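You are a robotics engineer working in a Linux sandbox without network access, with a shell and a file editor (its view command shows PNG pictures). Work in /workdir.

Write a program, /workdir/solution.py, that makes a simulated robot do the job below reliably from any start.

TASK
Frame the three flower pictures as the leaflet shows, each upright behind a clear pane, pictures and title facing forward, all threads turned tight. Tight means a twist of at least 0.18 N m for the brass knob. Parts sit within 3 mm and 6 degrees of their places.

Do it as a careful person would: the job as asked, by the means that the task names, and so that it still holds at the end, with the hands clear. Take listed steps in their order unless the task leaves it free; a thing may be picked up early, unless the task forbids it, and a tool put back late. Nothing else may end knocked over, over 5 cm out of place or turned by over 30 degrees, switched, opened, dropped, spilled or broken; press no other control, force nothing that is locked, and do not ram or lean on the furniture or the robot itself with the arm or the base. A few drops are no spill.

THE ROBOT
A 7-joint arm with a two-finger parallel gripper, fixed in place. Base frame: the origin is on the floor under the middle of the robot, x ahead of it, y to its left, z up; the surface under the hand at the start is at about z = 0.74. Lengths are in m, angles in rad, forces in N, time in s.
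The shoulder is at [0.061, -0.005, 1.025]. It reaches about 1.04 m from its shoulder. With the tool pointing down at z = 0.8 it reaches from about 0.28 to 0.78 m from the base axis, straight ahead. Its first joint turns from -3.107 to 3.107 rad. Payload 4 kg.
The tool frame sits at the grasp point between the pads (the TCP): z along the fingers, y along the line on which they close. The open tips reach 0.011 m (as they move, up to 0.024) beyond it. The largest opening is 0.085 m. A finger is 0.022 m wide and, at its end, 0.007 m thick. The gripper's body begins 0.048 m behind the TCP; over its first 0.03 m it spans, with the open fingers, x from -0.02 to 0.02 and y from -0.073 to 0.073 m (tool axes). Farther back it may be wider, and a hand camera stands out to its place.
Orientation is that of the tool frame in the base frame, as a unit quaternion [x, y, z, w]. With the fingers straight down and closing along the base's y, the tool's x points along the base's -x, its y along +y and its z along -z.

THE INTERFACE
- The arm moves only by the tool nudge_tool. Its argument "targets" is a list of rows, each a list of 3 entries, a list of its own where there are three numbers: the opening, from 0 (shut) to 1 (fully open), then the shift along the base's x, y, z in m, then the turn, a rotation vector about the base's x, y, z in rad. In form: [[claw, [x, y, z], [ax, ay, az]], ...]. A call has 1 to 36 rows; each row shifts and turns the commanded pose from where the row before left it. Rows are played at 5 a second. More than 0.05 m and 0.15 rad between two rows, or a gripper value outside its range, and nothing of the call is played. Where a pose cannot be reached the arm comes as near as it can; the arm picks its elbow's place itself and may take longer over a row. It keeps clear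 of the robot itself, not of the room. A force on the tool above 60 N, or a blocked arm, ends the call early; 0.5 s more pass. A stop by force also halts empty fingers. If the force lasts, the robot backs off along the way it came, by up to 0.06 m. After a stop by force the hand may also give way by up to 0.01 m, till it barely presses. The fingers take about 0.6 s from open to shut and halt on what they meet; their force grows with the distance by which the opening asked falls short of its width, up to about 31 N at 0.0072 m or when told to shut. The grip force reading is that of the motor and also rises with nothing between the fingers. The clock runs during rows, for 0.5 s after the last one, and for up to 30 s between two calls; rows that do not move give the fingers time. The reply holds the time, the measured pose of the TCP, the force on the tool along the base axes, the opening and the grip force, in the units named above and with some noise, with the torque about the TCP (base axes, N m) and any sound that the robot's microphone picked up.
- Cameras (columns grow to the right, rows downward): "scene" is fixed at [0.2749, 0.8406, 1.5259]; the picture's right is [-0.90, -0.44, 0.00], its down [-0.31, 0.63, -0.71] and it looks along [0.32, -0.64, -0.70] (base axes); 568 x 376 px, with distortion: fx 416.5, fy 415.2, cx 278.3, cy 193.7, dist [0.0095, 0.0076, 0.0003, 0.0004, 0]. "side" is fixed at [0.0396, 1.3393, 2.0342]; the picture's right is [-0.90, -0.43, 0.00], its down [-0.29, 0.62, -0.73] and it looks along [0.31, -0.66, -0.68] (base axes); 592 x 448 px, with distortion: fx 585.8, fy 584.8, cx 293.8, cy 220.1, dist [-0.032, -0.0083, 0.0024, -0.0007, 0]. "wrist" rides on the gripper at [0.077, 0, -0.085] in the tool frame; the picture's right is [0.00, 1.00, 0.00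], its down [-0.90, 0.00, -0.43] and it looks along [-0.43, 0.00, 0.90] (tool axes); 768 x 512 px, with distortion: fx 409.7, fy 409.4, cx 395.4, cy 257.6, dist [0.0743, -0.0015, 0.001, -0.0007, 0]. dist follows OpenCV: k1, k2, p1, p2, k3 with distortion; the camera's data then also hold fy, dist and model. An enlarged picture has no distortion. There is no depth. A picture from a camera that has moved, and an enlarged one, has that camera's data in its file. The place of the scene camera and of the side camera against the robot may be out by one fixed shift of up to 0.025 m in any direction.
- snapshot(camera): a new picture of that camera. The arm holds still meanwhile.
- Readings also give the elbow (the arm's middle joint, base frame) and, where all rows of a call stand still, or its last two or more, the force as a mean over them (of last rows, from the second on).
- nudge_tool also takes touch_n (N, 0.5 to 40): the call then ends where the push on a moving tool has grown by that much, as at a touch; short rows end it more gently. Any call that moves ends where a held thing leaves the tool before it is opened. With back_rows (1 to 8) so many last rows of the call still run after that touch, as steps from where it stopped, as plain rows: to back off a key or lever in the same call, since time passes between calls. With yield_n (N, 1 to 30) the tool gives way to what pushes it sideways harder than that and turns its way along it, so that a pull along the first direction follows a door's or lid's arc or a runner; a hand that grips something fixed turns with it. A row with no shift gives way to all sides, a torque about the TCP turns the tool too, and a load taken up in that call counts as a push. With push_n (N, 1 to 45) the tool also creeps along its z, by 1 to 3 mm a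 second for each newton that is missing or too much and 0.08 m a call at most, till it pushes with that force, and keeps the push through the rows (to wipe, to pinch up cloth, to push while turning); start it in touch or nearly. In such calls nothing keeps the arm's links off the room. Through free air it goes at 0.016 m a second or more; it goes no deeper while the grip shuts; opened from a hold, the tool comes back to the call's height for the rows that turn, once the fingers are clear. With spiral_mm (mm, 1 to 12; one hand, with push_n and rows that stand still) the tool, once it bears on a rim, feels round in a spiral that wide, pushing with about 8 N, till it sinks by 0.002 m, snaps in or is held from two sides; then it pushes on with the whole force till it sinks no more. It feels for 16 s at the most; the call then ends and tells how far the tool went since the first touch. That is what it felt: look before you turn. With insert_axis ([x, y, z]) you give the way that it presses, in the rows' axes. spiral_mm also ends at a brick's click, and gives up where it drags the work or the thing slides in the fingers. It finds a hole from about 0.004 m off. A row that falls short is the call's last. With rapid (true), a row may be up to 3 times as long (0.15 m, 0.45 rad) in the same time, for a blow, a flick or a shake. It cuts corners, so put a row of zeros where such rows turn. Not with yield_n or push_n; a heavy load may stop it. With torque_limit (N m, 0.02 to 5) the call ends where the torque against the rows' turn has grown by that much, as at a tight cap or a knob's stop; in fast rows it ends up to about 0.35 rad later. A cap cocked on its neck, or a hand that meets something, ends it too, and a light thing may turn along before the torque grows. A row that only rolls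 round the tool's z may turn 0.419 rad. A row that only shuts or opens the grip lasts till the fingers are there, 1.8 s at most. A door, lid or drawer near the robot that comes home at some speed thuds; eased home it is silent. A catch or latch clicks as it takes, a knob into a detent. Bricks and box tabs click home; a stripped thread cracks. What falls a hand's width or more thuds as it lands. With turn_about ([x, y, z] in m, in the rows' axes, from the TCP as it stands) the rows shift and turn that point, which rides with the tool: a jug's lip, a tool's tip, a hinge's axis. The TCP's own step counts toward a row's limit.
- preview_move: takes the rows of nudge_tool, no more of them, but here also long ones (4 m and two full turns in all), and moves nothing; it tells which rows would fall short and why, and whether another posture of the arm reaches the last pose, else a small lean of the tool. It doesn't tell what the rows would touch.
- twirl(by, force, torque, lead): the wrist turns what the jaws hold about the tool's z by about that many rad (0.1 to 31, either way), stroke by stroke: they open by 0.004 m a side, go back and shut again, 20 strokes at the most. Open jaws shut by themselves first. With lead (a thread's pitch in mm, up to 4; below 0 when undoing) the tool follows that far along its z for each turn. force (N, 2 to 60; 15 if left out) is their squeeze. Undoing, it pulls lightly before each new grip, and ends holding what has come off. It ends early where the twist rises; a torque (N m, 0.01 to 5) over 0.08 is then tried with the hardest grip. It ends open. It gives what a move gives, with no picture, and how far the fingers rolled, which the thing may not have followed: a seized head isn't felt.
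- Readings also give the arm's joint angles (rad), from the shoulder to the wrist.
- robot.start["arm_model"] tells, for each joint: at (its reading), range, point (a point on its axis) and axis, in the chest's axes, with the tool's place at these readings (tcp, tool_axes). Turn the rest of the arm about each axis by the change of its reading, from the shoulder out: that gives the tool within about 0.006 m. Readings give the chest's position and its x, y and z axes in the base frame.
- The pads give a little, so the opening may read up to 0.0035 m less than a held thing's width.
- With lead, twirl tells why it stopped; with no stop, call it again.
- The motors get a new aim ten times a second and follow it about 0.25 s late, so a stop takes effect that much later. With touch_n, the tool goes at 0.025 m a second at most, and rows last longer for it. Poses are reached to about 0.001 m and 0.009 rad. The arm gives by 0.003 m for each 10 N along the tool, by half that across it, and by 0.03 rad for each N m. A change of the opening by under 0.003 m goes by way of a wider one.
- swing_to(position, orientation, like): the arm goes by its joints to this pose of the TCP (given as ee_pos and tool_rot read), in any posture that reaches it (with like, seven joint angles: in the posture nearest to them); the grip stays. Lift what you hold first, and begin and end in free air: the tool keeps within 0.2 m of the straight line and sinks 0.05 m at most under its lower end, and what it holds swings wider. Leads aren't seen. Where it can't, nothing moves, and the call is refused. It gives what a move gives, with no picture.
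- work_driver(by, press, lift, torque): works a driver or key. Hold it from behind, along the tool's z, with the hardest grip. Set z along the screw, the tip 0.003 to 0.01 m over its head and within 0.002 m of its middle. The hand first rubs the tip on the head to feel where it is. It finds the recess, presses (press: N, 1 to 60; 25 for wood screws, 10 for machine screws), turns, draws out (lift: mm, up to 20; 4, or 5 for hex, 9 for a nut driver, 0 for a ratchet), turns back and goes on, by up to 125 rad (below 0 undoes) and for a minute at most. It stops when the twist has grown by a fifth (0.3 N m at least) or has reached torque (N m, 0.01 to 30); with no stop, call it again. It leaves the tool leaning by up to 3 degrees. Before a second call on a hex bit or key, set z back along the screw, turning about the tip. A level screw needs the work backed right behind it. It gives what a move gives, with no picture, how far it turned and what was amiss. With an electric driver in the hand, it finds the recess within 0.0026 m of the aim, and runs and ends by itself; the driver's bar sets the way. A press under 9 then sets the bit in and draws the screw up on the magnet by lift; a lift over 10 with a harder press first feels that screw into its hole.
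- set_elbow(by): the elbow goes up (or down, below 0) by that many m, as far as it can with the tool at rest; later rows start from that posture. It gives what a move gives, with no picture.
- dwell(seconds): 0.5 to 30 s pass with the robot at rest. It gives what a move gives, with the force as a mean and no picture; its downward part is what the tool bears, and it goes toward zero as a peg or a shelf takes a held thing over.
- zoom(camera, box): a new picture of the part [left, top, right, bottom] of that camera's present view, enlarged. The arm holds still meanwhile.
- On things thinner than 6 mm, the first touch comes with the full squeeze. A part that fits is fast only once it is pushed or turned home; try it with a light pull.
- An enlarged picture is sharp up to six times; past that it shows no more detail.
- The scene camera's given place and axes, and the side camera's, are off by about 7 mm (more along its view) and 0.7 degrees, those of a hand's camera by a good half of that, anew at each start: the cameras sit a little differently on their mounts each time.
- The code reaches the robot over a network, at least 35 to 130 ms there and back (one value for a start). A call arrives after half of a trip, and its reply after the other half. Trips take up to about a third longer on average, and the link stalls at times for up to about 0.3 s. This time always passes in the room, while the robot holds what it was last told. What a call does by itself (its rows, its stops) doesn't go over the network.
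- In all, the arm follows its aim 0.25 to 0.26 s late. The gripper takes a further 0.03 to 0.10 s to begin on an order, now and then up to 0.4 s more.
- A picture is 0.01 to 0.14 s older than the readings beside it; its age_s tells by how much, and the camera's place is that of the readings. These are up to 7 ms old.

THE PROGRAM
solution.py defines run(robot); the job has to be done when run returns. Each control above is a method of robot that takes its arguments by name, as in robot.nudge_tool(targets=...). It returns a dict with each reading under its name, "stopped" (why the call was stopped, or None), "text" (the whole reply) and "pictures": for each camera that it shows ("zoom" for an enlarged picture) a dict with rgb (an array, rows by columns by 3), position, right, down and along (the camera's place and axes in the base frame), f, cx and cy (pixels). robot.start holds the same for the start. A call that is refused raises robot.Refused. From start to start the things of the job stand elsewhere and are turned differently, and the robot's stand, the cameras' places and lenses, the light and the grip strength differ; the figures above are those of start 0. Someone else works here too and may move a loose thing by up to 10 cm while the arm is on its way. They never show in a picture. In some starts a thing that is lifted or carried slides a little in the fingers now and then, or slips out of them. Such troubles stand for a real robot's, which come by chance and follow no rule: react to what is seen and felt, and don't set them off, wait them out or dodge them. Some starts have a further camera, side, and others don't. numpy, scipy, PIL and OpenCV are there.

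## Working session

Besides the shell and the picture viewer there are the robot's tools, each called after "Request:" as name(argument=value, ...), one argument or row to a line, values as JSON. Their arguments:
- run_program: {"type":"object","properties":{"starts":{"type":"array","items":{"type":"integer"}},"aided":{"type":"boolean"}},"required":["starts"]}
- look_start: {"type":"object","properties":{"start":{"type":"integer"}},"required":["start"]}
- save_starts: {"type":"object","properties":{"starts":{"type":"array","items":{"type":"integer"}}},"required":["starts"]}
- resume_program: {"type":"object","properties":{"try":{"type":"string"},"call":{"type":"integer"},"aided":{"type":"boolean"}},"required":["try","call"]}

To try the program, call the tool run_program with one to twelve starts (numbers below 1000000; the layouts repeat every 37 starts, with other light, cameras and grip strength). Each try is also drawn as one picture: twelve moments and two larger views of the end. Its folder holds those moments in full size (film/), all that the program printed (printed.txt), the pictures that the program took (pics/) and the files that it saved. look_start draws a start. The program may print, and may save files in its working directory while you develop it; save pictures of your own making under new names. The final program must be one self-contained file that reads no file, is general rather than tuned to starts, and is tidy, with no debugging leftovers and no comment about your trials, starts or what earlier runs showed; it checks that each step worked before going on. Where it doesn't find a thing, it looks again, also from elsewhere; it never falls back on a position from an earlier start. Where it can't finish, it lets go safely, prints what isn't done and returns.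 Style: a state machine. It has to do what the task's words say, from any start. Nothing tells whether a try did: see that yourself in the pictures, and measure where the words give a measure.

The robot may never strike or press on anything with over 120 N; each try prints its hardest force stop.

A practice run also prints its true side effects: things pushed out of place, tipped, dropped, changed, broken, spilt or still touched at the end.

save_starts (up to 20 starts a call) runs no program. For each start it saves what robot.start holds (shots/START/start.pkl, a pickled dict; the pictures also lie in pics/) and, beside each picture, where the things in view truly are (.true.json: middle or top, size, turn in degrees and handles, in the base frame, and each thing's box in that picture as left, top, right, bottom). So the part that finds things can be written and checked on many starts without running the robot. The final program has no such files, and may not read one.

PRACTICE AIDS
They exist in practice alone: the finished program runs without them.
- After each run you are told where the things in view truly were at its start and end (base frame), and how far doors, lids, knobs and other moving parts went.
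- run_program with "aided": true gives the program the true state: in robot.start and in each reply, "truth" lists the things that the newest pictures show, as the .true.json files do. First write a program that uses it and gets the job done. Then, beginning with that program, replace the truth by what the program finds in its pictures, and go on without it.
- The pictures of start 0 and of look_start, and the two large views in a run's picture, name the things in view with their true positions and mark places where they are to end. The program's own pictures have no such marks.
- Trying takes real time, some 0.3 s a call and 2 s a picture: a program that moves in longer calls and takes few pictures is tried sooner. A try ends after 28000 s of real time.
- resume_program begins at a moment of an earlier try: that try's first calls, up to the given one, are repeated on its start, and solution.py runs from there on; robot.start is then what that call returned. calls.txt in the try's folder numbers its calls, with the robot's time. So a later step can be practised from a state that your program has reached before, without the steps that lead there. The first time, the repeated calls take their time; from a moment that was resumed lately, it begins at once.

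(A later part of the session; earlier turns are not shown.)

```bash
cd /workdir && ls && wc -l src/*
```

```text
build.py
dev
old
pics
runs
shots
solution.py
src
start0
t1.py
t10.py
t11.py
t12.py
t13.py
t14.py
t15.py
t16.py
t17.py
t18.py
t19.py
t2.py
t3.py
t4.py
t5.py
t6.py
t7.py
t8.py
t9.py
  169 src/a_geometry.py
  220 src/b_shapes.py
  179 src/c_vision.py
  238 src/d_arm.py
  353 src/e_room.py
  218 src/f_plan.py
  541 src/g_job.py
 1918 total
```

```bash
cd /workdir && cat src/a_geometry.py src/b_shapes.py
```

```text
"""Builds the standing frame: posts, pictures, panes, top rail, knobs and title plate.

Poses are 4 x 4 matrices in the base frame unless said otherwise. The foot's frame has its origin
under the middle of its row of rods, x to the back, y to the left and z up. The board's frame is
that of the foot where the foot belongs, and a part's frame has these same axes when the part sits
in its place.
"""
import copy
import functools
import itertools
from collections import Counter
from dataclasses import dataclass, replace

import cv2
import numpy as np
from scipy.spatial.transform import Rotation

X, Y, Z = np.eye(3)


# ---------------------------------------------------------------------------------- poses

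def unit(v):
    return v / np.maximum(np.linalg.norm(v, axis=-1, keepdims=True), 1e-12)


def pose(position=(0, 0, 0), rotation=None):
    matrix = np.eye(4)
    matrix[:3, 3] = position
    if rotation is not None:
        matrix[:3, :3] = rotation
    return matrix


def rotation_of(vector):
    return cv2.Rodrigues(np.asarray(vector, float))[0]


def turn(axis, degrees):
    return pose(rotation=rotation_of(np.radians(degrees) * axis))


def twist(six):
    return pose(six[:3], rotation_of(six[3:]))


def inverse(a):
    return pose(-a[:3, :3].T @ a[:3, 3], a[:3, :3].T)


def apply(a, points):
    return points @ a[:3, :3].T + a[:3, 3]


def shifted(a, by):
    return pose(a[:3, 3] + by, a[:3, :3])


def turn_between(a, b):
    return Rotation.from_matrix(b[:3, :3] @ a[:3, :3].T).as_rotvec()


def distance(a, b):
    return float(np.linalg.norm(b[:3, 3] - a[:3, 3]))


def angle(a, b):
    return float(np.linalg.norm(turn_between(a, b)))


# ---------------------------------------------------------------------------------- boxes

@dataclass
class Boxes:
    """Oriented boxes: middles (n, 3), axes in columns (n, 3, 3) and half sizes (n, 3)."""
    middle: np.ndarray
    axes: np.ndarray
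    half: np.ndarray

    @staticmethod
    def spanning(*spans):
        """From (x0, x1, y0, y1, z0, z1) for each box."""
        s = np.array(spans, float).reshape(-1, 3, 2)
        return Boxes(s.mean(2), np.tile(np.eye(3), (len(s), 1, 1)), np.abs(s[..., 1] - s[..., 0]) / 2)

    @staticmethod
    def of_size(size):
        return Boxes(np.zeros((1, 3)), np.eye(3)[None], np.array([size]) / 2)

    def __add__(self, other):
        return Boxes(np.vstack([self.middle, other.middle]), np.vstack([self.axes, other.axes]),
                     np.vstack([self.half, other.half]))

    def __getitem__(self, which):
        return Boxes(self.middle[which], self.axes[which], self.half[which])

    def at(self, poses):
        """The boxes moved to a pose, or to each of several."""
        a = np.reshape(poses, (-1, 1, 4, 4))
        middle = (a[..., :3, :3] @ self.middle[..., None])[..., 0] + a[..., :3, 3]
        return Boxes(middle.reshape(-1, 3), (a[..., :3, :3] @ self.axes).reshape(-1, 3, 3), np.tile(self.half, (len(a), 1)))

    def grown(self, by):
        return Boxes(self.middle, self.axes, np.maximum(self.half + by, 1e-4))

    def corners(self):
        signs = np.array(list(itertools.product((-1, 1), repeat=3)))
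        return self.middle[:, None] + np.einsum("nij,nkj->nki", self.axes, signs * self.half[:, None])

    def hide(self, eye, points):
        """Which points lie behind or inside a box, seen from the eye."""
        starts = np.einsum("nij,ni->nj", self.axes, eye - self.middle)[..., None]
        rays = self.axes.transpose(0, 2, 1) @ (points - eye).T + 1e-12
        middles, halves = -starts / rays, self.half[..., None] / np.abs(rays)
        enter, leave = (middles - halves).max(1), (middles + halves).min(1)
        return np.any((enter < leave) & (enter < 1) & (enter > 0), axis=0)

    def gap(self, other, most=0.03):
        """The least gap to other boxes, up to most, by separating axes; below 0 where they overlap."""
        offset = other.middle[None] - self.middle[:, None]
        mine, theirs = (np.einsum("nij,nj->ni", np.abs(b.axes), b.half) for b in (self, other))
        i, j = np.nonzero((np.abs(offset) - mine[:, None] - theirs).max(2) < most)
        if len(i) == 0:
            return most
        a, b = self.axes[i].transpose(0, 2, 1), other.axes[j].transpose(0, 2, 1)
        across = a[:, :, None, [1, 2, 0]] * b[:, None, :, [2, 0, 1]] - a[:, :, None, [2, 0, 1]] * b[:, None, :, [1, 2, 0]]
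        axes = np.concatenate([a, b, unit(across.reshape(-1, 9, 3) + 1e-9)], 1)
        apart = np.abs(axes @ offset[i, j][..., None]) - np.abs(axes @ self.axes[i]) @ self.half[i][..., None] \
            - np.abs(axes @ other.axes[j]) @ other.half[j][..., None]
        return min(most, float(apart.max(1).min()))

    def clear_of(self, other, margin):
        return self.gap(other, margin) >= margin


NO_BOXES = Boxes.spanning()


# ---------------------------------------------------------------------------------- outlines
# An outline has one row for each point: place (3), tangent (3) and the radius by which a round
# surface stands off that place, to the left or the right as seen.

def line(a, b, step=0.004, radius=0.0):
    a, b = np.array(a, float), np.array(b, float)
    count = max(2, round(np.linalg.norm(b - a) / step))
    points = a + (np.arange(count)[:, None] + 0.5) / count * (b - a)
    return np.c_[points, np.tile(unit(b - a), (count, 1)), np.full(count, radius)]


def circle(middle, radius, count=16):
    t = np.arange(count) * 2 * np.pi / count
    return np.c_[middle + radius * np.c_[np.cos(t), np.sin(t), 0 * t], -np.sin(t), np.cos(t), 0 * t, 0 * t]


def rectangle(x0, x1, y0, y1, z, step=0.004):
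    corners = [(x0, y0, z), (x1, y0, z), (x1, y1, z), (x0, y1, z)]
    return np.vstack([line(corners[i - 1], corners[i], step) for i in range(4)])


def cuboid(size, step=0.004):
    x, y, z = np.array(size) / 2
    return np.vstack([rectangle(-x, x, -y, y, s * z, step) for s in (-1, 1)]
                     + [line((s * x, t * y, -z), (s * x, t * y, z), step) for s in (-1, 1) for t in (-1, 1)])


def cylinder(x, y, z0, z1, radius, step=0.004):
    return np.vstack([line((x, y, z0), (x, y, z1), step, s * radius) for s in (-1, 1)])


# ---------------------------------------------------------------------------------- the hand

FULL_OPENING = 0.085
CAMERA = pose((0.0769, 0, -0.0845), np.column_stack([Y, unit(np.array([-0.902, 0, -0.431])),
                                                   unit(np.array([-0.431, 0, 0.902]))]))


def tip_reach(opening):
    """How far the finger tips stand beyond the TCP."""
    return np.sqrt(0.05715 ** 2 - (opening / 2 - 0.005) ** 2) - 0.0321


@functools.lru_cache(64)
def hand(opening, spare=0.0):
    """The gripper with its camera, in the tool frame, with room to spare round all but the finger tips."""
    tip, half, fingers, links = tip_reach(opening), opening / 2, [], []
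    for s in (-1, 1):
        fingers += [(-0.011, 0.011, s * half, s * (half + 0.0075), tip - 0.038, tip),
                    (-0.009, 0.009, s * half, s * (half + 0.0135), tip - 0.040, tip - 0.007)]
        links += [(-0.020, 0.020, s * (half + 0.001 + spare), s * (half + 0.034), tip - 0.070, tip - 0.036)]
    knuckle = 0.062 + 0.165 * opening
    return Boxes.spanning(*fingers) + Boxes.spanning(
        *links, (-0.020, 0.020, -knuckle, knuckle, -0.100, -0.047),
        (-0.038, 0.038, -0.038, 0.038, -0.260, -0.075),
        (-0.055, -0.031, -0.017, 0.017, -0.124, -0.084),
        (0.066, 0.099, -0.022, 0.022, -0.137, -0.087),
        (0.000, 0.079, -0.045, 0.045, -0.173, -0.137),
        (-0.055, 0.055, -0.055, 0.055, -0.370, -0.260)).grown(spare)


def finger_outline(opening):
    """The edges of the pads that the wrist camera sees, in the tool frame."""
    tip, half, lines = tip_reach(opening), opening / 2, []
    for s in (-1, 1):
        inner, outer = s * (half + 0.0015), s * (half + 0.0068)
        lines += [line((0.011, y, tip - 0.036), (0.011, y, tip - 0.008), 0.003) for y in (inner, outer)]
        lines += [line((x, inner + s * 0.001, z), (x, outer - s * 0.001, z), 0.0008)
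                  for x, z in ((0.011, tip - 0.038), (0.0095, tip - 0.0015))]
        lines += [line((-0.011, s * half, tip - 0.02), (-0.011, s * half, tip - 0.006), 0.003),
                  line((-0.006, s * half, tip), (0.006, s * half, tip), 0.003)]
    return np.vstack(lines)


# ---------------------------------------------------------------------------------- board, foot and leaflet

@dataclass(eq=False)
class Shape:
    outline: np.ndarray
    solid: Boxes


def stand_spans(stands, half_length, height):
    return [(x - 0.008, x + 0.008, y - half_length, y + half_length, 0, height) for x, y in stands]


def tops(spans):
    return np.vstack([rectangle(*span[:4], span[5]) for span in spans])


BOARD_SPAN = (-0.230, 0.110, -0.410, 0.410)
TABLE_LEVEL = -0.012
GROUND = Boxes.spanning((-0.8, 0.8, -1, 1, -0.1, TABLE_LEVEL), (*BOARD_SPAN, TABLE_LEVEL, 0))
TALL_STANDS = [(-0.18, 0.27), (-0.07, 0.34), (0.04, 0.26), (-0.04, -0.29), (0.015, -0.29), (0.07, -0.29)]
LOW_STANDS = [(-0.18, 0.10)]
STAND_SPANS = stand_spans(TALL_STANDS, 0.045, 0.014) + stand_spans(LOW_STANDS, 0.040, 0.007)
STANDS = Boxes.spanning(*STAND_SPANS)
BOARD_EDGE = rectangle(*BOARD_SPAN, -0.0003, 0.01)
BOARD = Shape(np.vstack([BOARD_EDGE, tops(STAND_SPANS)]), NO_BOXES)

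FOOT_SPAN = (-0.0498, 0.0338, -0.1695, 0.1695)
ROD_Y, ROD_TOP, PIN_Y, PIN_TOP, ROD_RADIUS = 0.144, 0.158, 0.048, 0.090, 0.003
RODS = [(s * y, top) for s in (-1, 1) for y, top in ((ROD_Y, ROD_TOP), (PIN_Y, PIN_TOP))]
SLOT_X = -0.038
RIB_SPANS = [(s * 0.0157, s * 0.020, -0.16, 0.16, 0.02, 0.0257) for s in (-1, 1)] \
    + [(SLOT_X - 0.006, SLOT_X + 0.006, -0.04, 0.04, 0.02, 0.026)]
FOOT_BODY = Boxes.spanning((*FOOT_SPAN, 0, 0.02), *RIB_SPANS,
                           *[(-ROD_RADIUS, ROD_RADIUS, y - ROD_RADIUS, y + ROD_RADIUS, 0, top) for y, top in RODS])
PLAIN_FOOT = Shape(np.vstack([rectangle(*FOOT_SPAN, 0.019)]
                             + [cylinder(0, y, 0.03, top - 0.01, ROD_RADIUS) for y, top in RODS]),
                   Boxes.spanning((*FOOT_SPAN, 0, 0.0188)))
FOOT = Shape(np.vstack([PLAIN_FOOT.outline, tops(RIB_SPANS)]
                       + [circle(np.array([0, y, top]), 0.002, 8) for y, top in RODS]), PLAIN_FOOT.solid)
PLAIN_FIXTURE = Shape(np.vstack([PLAIN_FOOT.outline, BOARD_EDGE]), FOOT.solid)
FIXTURE = Shape(np.vstack([FOOT.outline, BOARD.outline]), FOOT.solid)

LEAFLET_SPAN = (0.0, 0.297, -0.21, 0.21)    # x runs up the page from the middle of its lower edge
LEAFLET_LEAN = pose((0, 0, -0.005)) @ turn(Y, -60)
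LEAFLET = Shape(rectangle(*LEAFLET_SPAN, 0, 0.01), Boxes.spanning((*LEAFLET_SPAN, -0.1, -0.001)))


# ---------------------------------------------------------------------------------- the parts

HALF_TURNS = [pose(), turn(Z, 180), turn(Y, 180), turn(X, 180)]


@dataclass(eq=False)
class Grasp:
    tool: np.ndarray        # the tool's pose in the part's frame
    width: float
    tilt: float             # degrees between the fingers and the part's down, above 0 with the camera on top
    cost: float
    play: float = 0.016     # by which the fingers open wider than the part

    @property
    def opening(self):
        return min(FULL_OPENING, self.width + self.play)


@dataclass(eq=False)
class Kind(Shape):
    name: str
    stuff: str
    size: np.ndarray
    grasps: list
    tilts: tuple            # pairs of tilt and cost for setting the part in; low where the camera sees its lower end
    alike: list             # the turns that leave the part as it is
    lies: list              # the turns in which it can lie on the board
    stands: list = ()       # where on the board it can stand in a slot instead
    slot_depth: float = 0.0
    fall: float = 0.0       # how far it may slide into its place when let go

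    def tilt_cost(self, grasp):
        return np.interp(grasp.tilt, *zip(*self.tilts), left=np.inf, right=np.inf)

    @property
    def lower_end(self):
        return -self.size[2] / 2 * Z


def grasps_across(closing, width, points, depths=((0.007, 0.0), (0.003, 0.5))):
    """Grasps all round a closing axis: the pads reach by each depth beyond each point. Both come with a cost."""
    grasps = []
    for degrees, side in itertools.product(range(-180, 180, 5), (1, -1)):
        rotation = turn(side * closing, degrees)[:3, :3] @ np.column_stack([np.cross(Z, side * closing),
                                                                            side * closing, -Z])
        tilt = round(np.degrees(np.arctan2(rotation[2, 0], -rotation[2, 2])))
        for (point, cost), (depth, extra) in itertools.product(points, depths):
            tool = pose(point - (tip_reach(width) - depth) * rotation[:, 2], rotation)
            grasps.append(Grasp(tool, width, tilt, cost + extra))
    return grasps


def block(name, stuff, size, marks=(), **fields):
    return Kind(np.vstack([cuboid(size, 0.003), *marks]), Boxes.of_size(size), name, stuff, np.array(size), **fields)


def sheet(name, stuff, width, height, **fields):
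    """A thin upright part, held by its side edges near the top."""
    ends = (1, -1) if len(fields["alike"]) > 1 else (1,)
    points = [(end * (height / 2 - down) * Z, cost) for end in ends
              for down, cost in ((0.005, 0), (0.001, 0.4), (-0.002, 0.9))]
    return block(name, stuff, (0.003, width, height), grasps=grasps_across(Y, width, points, ((0.007, 0.0),)),
                 lies=[turn(Y, 90)], **fields)


def knob():
    head, neck = 0.0126, 0.0075
    outline = np.vstack([circle(0.015 * Z, 0.006, 12), circle(0.0115 * Z, head, 24), circle(0.0025 * Z, head, 24),
                         circle(-0.015 * Z, neck), cylinder(0, 0, 0.0025, 0.0115, head, 0.003),
                         cylinder(0, 0, -0.015, -0.002, neck, 0.003)])
    spokes = Boxes.spanning(*[(-0.92 * r, 0.92 * r, -0.38 * r, 0.38 * r, z0, z1)
                              for r, z0, z1 in ((head, 0.0025, 0.0115), (neck, -0.015, 0.0145))])
    spins = [turn(Z, degrees) for degrees in range(0, 360, 30)]
    grasps = [Grasp(spin @ g.tool, g.width, g.tilt, g.cost) for spin in spins[:6]
              for g in grasps_across(Y, 0.025, [(0.006 * Z, 0)])]
    return Kind(outline, spokes.at([turn(Z, degrees) for degrees in (0, 45, 90, 135)]), "knob", "brass",
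                np.array([0.025, 0.025, 0.030]), grasps, tilts=((-20, 1.5), (-10, 0.3), (0, 0), (10, 0.3), (20, 1.5)),
                alike=spins, lies=[pose(), turn(Y, 72)])


POST_POINTS = [(z * Z, cost) for z, cost in ((0.042, 0), (0.02, 0.3), (0, 0.5), (-0.02, 0.3), (-0.042, 0))]
POST = block("post", "walnut", (0.028, 0.022, 0.114), alike=HALF_TURNS, lies=[pose(), turn(Y, 90), turn(X, 90)],
             grasps=grasps_across(Y, 0.022, POST_POINTS) + grasps_across(X, 0.028, POST_POINTS),
             tilts=((-50, 1.5), (-20, 0.7), (0, 0.2), (15, 0.2), (25, 0.8), (45, 0.8), (55, 0), (65, 0), (75, 0.8), (90, 2)),
             marks=[line((s * 0.014, y, -0.054), (s * 0.014, y, 0.054)) for s in (-1, 1) for y in (-0.007, 0.007)]
             + [circle(s * 0.057 * Z, 0.0035) for s in (-1, 1)])
TALL_SHEET = dict(width=0.081, height=0.112, stands=TALL_STANDS, slot_depth=0.014, fall=0.055,
                  tilts=((-45, 1.2), (-15, 0.6), (0, 0.4), (15, 0.2), (25, 0.2), (35, 1.5), (50, 1.5), (55, 0.2), (60, 0), (70, 0.8)))
FERN, ROSE, POPPY = (sheet(f"{name} picture", "card", alike=[pose()], **TALL_SHEET) for name in ("fern", "rose", "poppy"))
PANE = sheet("pane", "acrylic", alike=HALF_TURNS, **TALL_SHEET)
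PLATE = sheet("title plate", "brass", 0.070, 0.022, alike=[pose()], stands=LOW_STANDS, slot_depth=0.007,
              tilts=((25, 2), (45, 0.5), (55, 0), (65, 0), (75, 1)))
RAIL = block("top rail", "walnut", (0.032, 0.324, 0.014), alike=HALF_TURNS[:2], lies=[pose()],
             grasps=grasps_across(X, 0.032, [((0, y, 0.003), 12 * abs(y)) for y in (0, -0.03, 0.03, -0.06, 0.06)],
                                  ((0.006, 0.0), (0.002, 0.2), (-0.002, 0.4), (-0.005, 1.0))),
             tilts=((-45, 3), (30, 3), (45, 1.5), (55, 0)),
             marks=[circle(np.array([0, s * ROD_Y, 0.007]), 0.0043) for s in (-1, 1)])
KNOB = knob()

# The pictures' fronts in 6 x 5 patches: warmth, then purple, from top to bottom and from one side to the middle.
FRONTS = {kind: np.take(front, (0, 1, 2, 1, 0), axis=2).transpose(1, 2, 0) / 10 for kind, front in (
    (FERN, (((-3, -4, -8), (-3, -5, -7), (-3, -6, -6), (-3, -6, -6), (-3, -6, -5), (-2, -4, -3)),
            ((2, 0, -7), (2, -2, -6), (2, -4, -4), (1, -5, -4), (0, -5, -2), (1, -2, -1)))),
    (ROSE, (((3, 0, -1), (4, -1, 0), (4, -1, 0), (4, 1, -1), (4, 2, 1), (3, 2, -3)),
            ((-3, 4, 7), (-3, 9, 10), (-3, 9, 10), (-4, 3, 7), (-5, -9, -3), (-3, -6, -4)))),
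    (POPPY, (((-8, 2, 4), (-7, 8, 7), (-4, 9, 8), (-7, -2, 8), (-7, -6, -6), (-6, -7, -6)),
             ((-2, -2, 0), (-1, 0, 5), (-2, 0, 6), (-2, -1, -1), (-2, -6, -2), (-1, -4, -4)))))}


@dataclass(eq=False)
class Place:
    """Where a part goes, in the foot's frame; entry is how far above it the part begins to engage."""
    kind: Kind
    pose: np.ndarray
    entry: float

    def seats(self, target, where):
        """Whether a part at this pose has gone in; a knob has once it sits on its thread."""
        return np.all(np.abs(where - target)[:3, 3] < (0.003, 0.003, 0.008 if self.kind is KNOB else 0.003))


BAYS = (0.096, 0.0, -0.096)     # from the viewer's left
PLACES = ([Place(POST, pose((0, y, 0.077)), top - 0.02) for y, top in sorted(RODS, reverse=True)]
          + [Place(kind, pose((0.0065, y, 0.076)), 0.114) for kind, y in zip((FERN, ROSE, POPPY), BAYS)]
          + [Place(PANE, pose((-0.0065, y, 0.076)), 0.114) for y in BAYS]
          + [Place(RAIL, pose((0, 0, 0.141)), ROD_TOP - 0.134)]
          + [Place(KNOB, pose((0, s * ROD_Y, 0.163)), ROD_TOP - 0.148) for s in (1, -1)]
          + [Place(PLATE, pose((SLOT_X, 0, 0.031)), 0.006)])
```

```bash
cd /workdir && cat src/d_arm.py
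```

```text
# ---------------------------------------------------------------------------------- the arm

FORWARD = np.diag([1.0, -1.0, -1.0])    # fingers down, the camera on the side away from the robot

JOINT_AXES = np.array([Z, Y, -Z, Y, -Z, Y, -Z])
EASY_RANGE = np.array([2.5, 1.65, 1.8, 2.53, 2.4, 2.04, 3.0])


class Setback(Exception):
    """A step that did not work; the job looks again and tries anew."""


class Arm:
    def __init__(self, robot):
        self.robot = robot
        self.read(robot.start)
        self.claw = self.opening
        self.mount = np.zeros(6)
        self.offsets = []
        self.last_view = None
        self.wary = False           # set once the arm has met something where it expected free air
        model, chest = robot.start["arm_model"], np.array(robot.start["chest position"])
        shoulder, elbow, wrist = (np.array(model["point"][i]) for i in (1, 3, 5))
        self.shoulder = chest + np.array([*model["point"][0][:2], shoulder[2]])
        self.upper_arm, self.forearm = np.linalg.norm(elbow - shoulder), np.linalg.norm(wrist - elbow)
        self.hand_length = np.linalg.norm(model["tcp"] - wrist)
        self.lengths = (0, self.upper_arm, 0, self.forearm, 0, self.hand_length, 0)

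    def read(self, reply):
        self.reply = reply
        self.pose = pose(reply["ee_pos"], Rotation.from_quat(reply["tool_rot"]).as_matrix())
        self.opening = float(np.clip(reply["opening"], 0, FULL_OPENING))
        return reply.get("stopped")

    def look(self):
        """A picture of the wrist camera, placed in the frame of the arm's own readings."""
        picture = self.robot.snapshot(camera="wrist")["pictures"]["wrist"]
        view = View(picture, self.mount, self.opening)
        self.offsets.append(self.pose[:3, 3] - view.tool[:3, 3])
        view.given = shifted(view.given, np.median(self.offsets, axis=0))
        self.last_view = view
        return view

    # The arm's joints and reach, to about a centimetre.

    @property
    def joints(self):
        return np.array(self.reply["joint angles"])

    def links(self, joints):
        """The poses of the seven links' far ends, the last being the tool's."""
        poses = [pose(self.shoulder)]
        for by, axis, length in zip(joints + (0, 0, 0, 0, 0, 0, np.pi), JOINT_AXES, self.lengths):
            poses.append(poses[-1] @ twist(np.r_[0, 0, 0, by * axis]) @ pose(length * Z))
        return np.array(poses[1:])

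    def postures(self, tool):
        """The two sets of joint angles that reach a pose with the elbow on top, the less wound one first."""
        wrist = tool[:3, 3] - self.hand_length * tool[:3, 2] - self.shoulder
        elbow = np.arccos(np.clip((wrist @ wrist - self.upper_arm ** 2 - self.forearm ** 2)
                                  / (2 * self.upper_arm * self.forearm), -1, 1))
        lean = np.arctan2(np.hypot(*wrist[:2]), wrist[2]) \
            - np.arctan2(self.forearm * np.sin(elbow), self.upper_arm + self.forearm * np.cos(elbow))
        joints = np.array([np.arctan2(wrist[1], wrist[0]), lean, 0, elbow, 0, 0, 0])
        rest = self.links(joints)[3, :3, :3].T @ tool[:3, :3]
        joints[4:] = -np.arctan2(rest[1, 2], rest[0, 2]), np.arccos(np.clip(rest[2, 2], -1, 1)), -np.arctan2(-rest[2, 1], rest[2, 0])
        flipped = np.r_[joints[:4], joints[4:] * (1, -1, 1) - np.pi * np.sign(joints[4:]) * (1, 0, 1)]
        return sorted((joints, flipped), key=lambda option: np.max(np.abs(option[4:]) / EASY_RANGE[4:]))

    def winding(self, poses):
        """Above 1 where following these poses would wind a joint far; the arm takes the least motion for each step."""
        joints, most = self.joints, 0.0
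        for before, after in itertools.pairwise([self.pose, *poses]):
            step = np.r_[after[:3, 3] - before[:3, 3], turn_between(before, after)]
            count = int(np.linalg.norm(step * (5, 5, 5, 1, 1, 1)) / 0.08) + 1
            for _ in range(count):
                links = self.links(joints)
                axes = np.einsum("nij,nj->ni", links[:, :3, :3], JOINT_AXES)
                levers = links[-1, :3, 3] - np.vstack([self.shoulder, links[:-1, :3, 3]])
                joints = joints + np.linalg.lstsq(np.c_[np.cross(axes, levers), axes].T, step / count, rcond=None)[0]
            most = max(most, np.max(np.abs(joints) / EASY_RANGE))
        return most

    def strain(self, tools):
        """For an array of poses: about 0 where they are easy, more near the arm's limits, endless beyond them."""
        wrist = tools[..., :3, 3] - self.hand_length * tools[..., :3, 2] - self.shoulder
        span, radius = np.linalg.norm(wrist, axis=-1), np.linalg.norm(wrist[..., :2], axis=-1)
        cosine = (span ** 2 + self.forearm ** 2 - self.upper_arm ** 2) / (2 * span * self.forearm)
        slope = (np.arctan2(wrist[..., 2], radius) - np.arccos(np.clip(cosine, -1, 1)))[..., None]
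        outward = unit(wrist * (1, 1, 0))
        forearm = outward * np.cos(slope) + Z * np.sin(slope)
        bend = np.arccos(np.clip(np.sum(forearm * tools[..., :3, 2], -1), -1, 1))
        roll = np.arccos(np.clip(np.sum(tools[..., :3, 0] * unit(outward + Z), -1), -1, 1))
        longest = self.upper_arm + self.forearm
        margin = np.min([(span - 0.262) / 0.05, (longest - 0.012 - span) / 0.03, (radius - 0.22) / 0.05,
                         (1.92 - bend) / 0.3], axis=0)
        return np.where(margin > 0, np.clip(1 - margin, 0, 1) + 0.8 * np.clip(roll - 1.5, 0, None), np.inf)

    # Moves.

    def rows(self, poses, step=0.045, swing=0.14):
        rows, before = [], self.pose
        for after in poses:
            shift, spin = after[:3, 3] - before[:3, 3], turn_between(before, after)
            count = int(max(1, np.ceil(np.linalg.norm(shift) / step), np.ceil(np.linalg.norm(spin) / swing)))
            rows += [self.row(shift / count, spin / count)] * count
            before = after
        return rows

    def row(self, shift=(0, 0, 0), spin=(0, 0, 0)):
        return [float(np.clip(self.claw / FULL_OPENING, 0, 1)), [float(v) for v in shift], [float(v) for v in spin]]

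    def play(self, rows, **options):
        """Gives why the rows ended early, or None."""
        for first in range(0, len(rows), 36):
            stopped = self.read(self.robot.nudge_tool(targets=rows[first:first + 36], **options))
            if stopped:
                return stopped
        return None

    def can_follow(self, poses):
        picked = np.unique(np.linspace(0, len(poses) - 1, 36).round().astype(int))
        rows = self.rows([poses[i] for i in picked], step=4, swing=4)
        try:
            return "fall short" not in self.robot.preview_move(targets=rows)["text"]
        except self.robot.Refused:
            return False

    def move(self, *poses, step=0.045):
        """Through free air, along straight lines."""
        stopped = self.play(self.rows(poses, step) + [self.row()], **(dict(touch_n=15) if self.wary else {}))
        if stopped:
            self.wary |= "left the tool" not in stopped
            raise Setback(f"the arm was {stopped}")
        self.expect(poses[-1])

    def expect(self, tool):
        if distance(self.pose, tool) > 0.008 or angle(self.pose, tool) > 0.06:
            raise Setback("the arm fell short")

    def aimed(self, tool, point):
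        """The pose that puts a point of the tool frame where tool would; turns within the joints' play are left out."""
        if angle(self.pose, tool) > 0.012:
            return tool
        return shifted(self.pose, apply(tool, point) - apply(self.pose, point))

    def feel(self, tool, force, step=0.005, point=np.zeros(3)):
        """Goes slowly to a pose, and tells whether it met something on the way."""
        met = bool(self.play(self.rows([self.aimed(tool, point)], step), touch_n=force))
        if not met:
            self.expect(tool)
        return met

    def close_in(self, tool, back, stops, point=np.zeros(3)):
        """Feels towards tool from the direction back and aims anew at each stop, so that no joint has to reverse."""
        return any(self.feel(shifted(tool, stop * back), 6, point=point) for stop in stops)

    def grip(self, opening):
        self.claw = opening
        self.play([self.row()] * 2)

    def roll(self, by, step=0.4, shift=np.zeros(3), **options):
        """Turns the tool about its own z; gives why that ended early, or None."""
        count = int(np.ceil(abs(by) / step))
        return self.play([self.row(shift / count, self.pose[:3, 2] * by / count)] * count, **options)

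    @property
    def wrist_angle(self):
        return self.joints[6]

    def torque(self, count):
        """The mean of some readings of the torque, with the arm at rest."""
        readings = []
        for _ in range(count):
            self.read(self.robot.dwell(seconds=0.5))
            readings.append(self.reply["torque"])
        return np.mean(readings, axis=0)

    def swing(self, goal):
        """Goes by the joints to these angles, in as few stages as the arm accepts."""
        for stages in (1, 2, 4):
            try:
                for joints in np.linspace(self.joints, goal, stages + 1)[1:]:
                    tool = self.links(joints)[-1]
                    if self.read(self.robot.swing_to(position=tool[:3, 3].tolist(), like=joints.tolist(),
                                                     orientation=Rotation.from_matrix(tool[:3, :3]).as_quat().tolist())):
                        raise Setback("the arm was stopped while it swung round")
                return
            except self.robot.Refused:
                continue
        raise Setback("the arm cannot swing round")

    def way(self, goal, joints, body, obstacles):
        """A low free way to goal along which the joints would turn evenly to these angles, as poses, or None."""
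        start = self.joints
        margin = min(0.02, 0.7 * body.at(self.pose).gap(obstacles), 0.7 * body.at(goal).gap(obstacles))
        margin = min(margin, 1.5 * margin - 0.0005)
        errors = [np.r_[end[:3, 3] - tool[:3, 3], turn_between(tool, end)]
                  for end, tool in ((self.pose, self.links(start)[-1]), (goal, self.links(joints)[-1]))]
        for rise, pull in sorted(itertools.product((0, 0.03, 0.06, 0.1, 0.15, 0.22), (0, 0.06, -0.06, 0.14)),
                                 key=lambda bend: bend[0] + abs(bend[1])):
            count = int(np.max(np.abs(joints - start) * (18, 16, 8, 16, 8, 10, 8)) + 50 * rise) + 2
            poses = []
            for s in np.linspace(0, 1, 2 * count + 1)[1:]:
                along = s * s * (3 - 2 * s) if rise else s
                tool, error = self.links(start + along * (joints - start))[-1], errors[0] + along * (errors[1] - errors[0])
                bend = 4 * s * (1 - s) * (rise * Z - pull * unit((tool[:3, 3] - self.shoulder) * (1, 1, 0)))
                poses.append(pose(tool[:3, 3] + error[:3] + bend, rotation_of(error[3:]) @ tool[:3, :3]))
            if np.isfinite(self.strain(np.array(poses))).all() and body.at(poses).clear_of(obstacles, margin):
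                return poses[1::2]
        return None

    def travel(self, goal, obstacles, load=NO_BOXES, then=()):
        """Goes to goal round the obstacles, in a posture from which the poses in then can be followed."""
        body, postures = hand(max(self.claw, self.opening)) + load, self.postures(goal)
        for fresh in (None, *postures):
            if fresh is not None:
                self.rewind(fresh, body, obstacles)
            for joints in postures if fresh is None else [fresh]:
                way = self.way(goal, joints, body, obstacles)
                if way and (fresh is not None or self.winding([*way, *then]) < 1) and self.can_follow([*way, *then]):
                    return self.move(*way)
        raise Setback("there is no way for the arm")

    def aloft(self, joints):
        """Joint angles like these, with the hand well above everything."""
        bend = np.clip(joints[5], -1.2, 1.2)
        return np.array([joints[0] - joints[2] * np.cos(joints[1]), 0.05, 0, 1.45, joints[4], bend, joints[6]])

    def rewind(self, joints, body, obstacles):
        """Rises well above everything and swings there into a posture like the one given."""
        high = self.aloft(self.joints)
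        way = self.way(self.links(high)[-1], high, body, obstacles)
        if way:
            self.play(self.rows(way))
        if self.pose[2, 3] < self.shoulder[2] + 0.05:
            raise Setback("the arm cannot rise")
        self.swing(self.aloft(joints))
```

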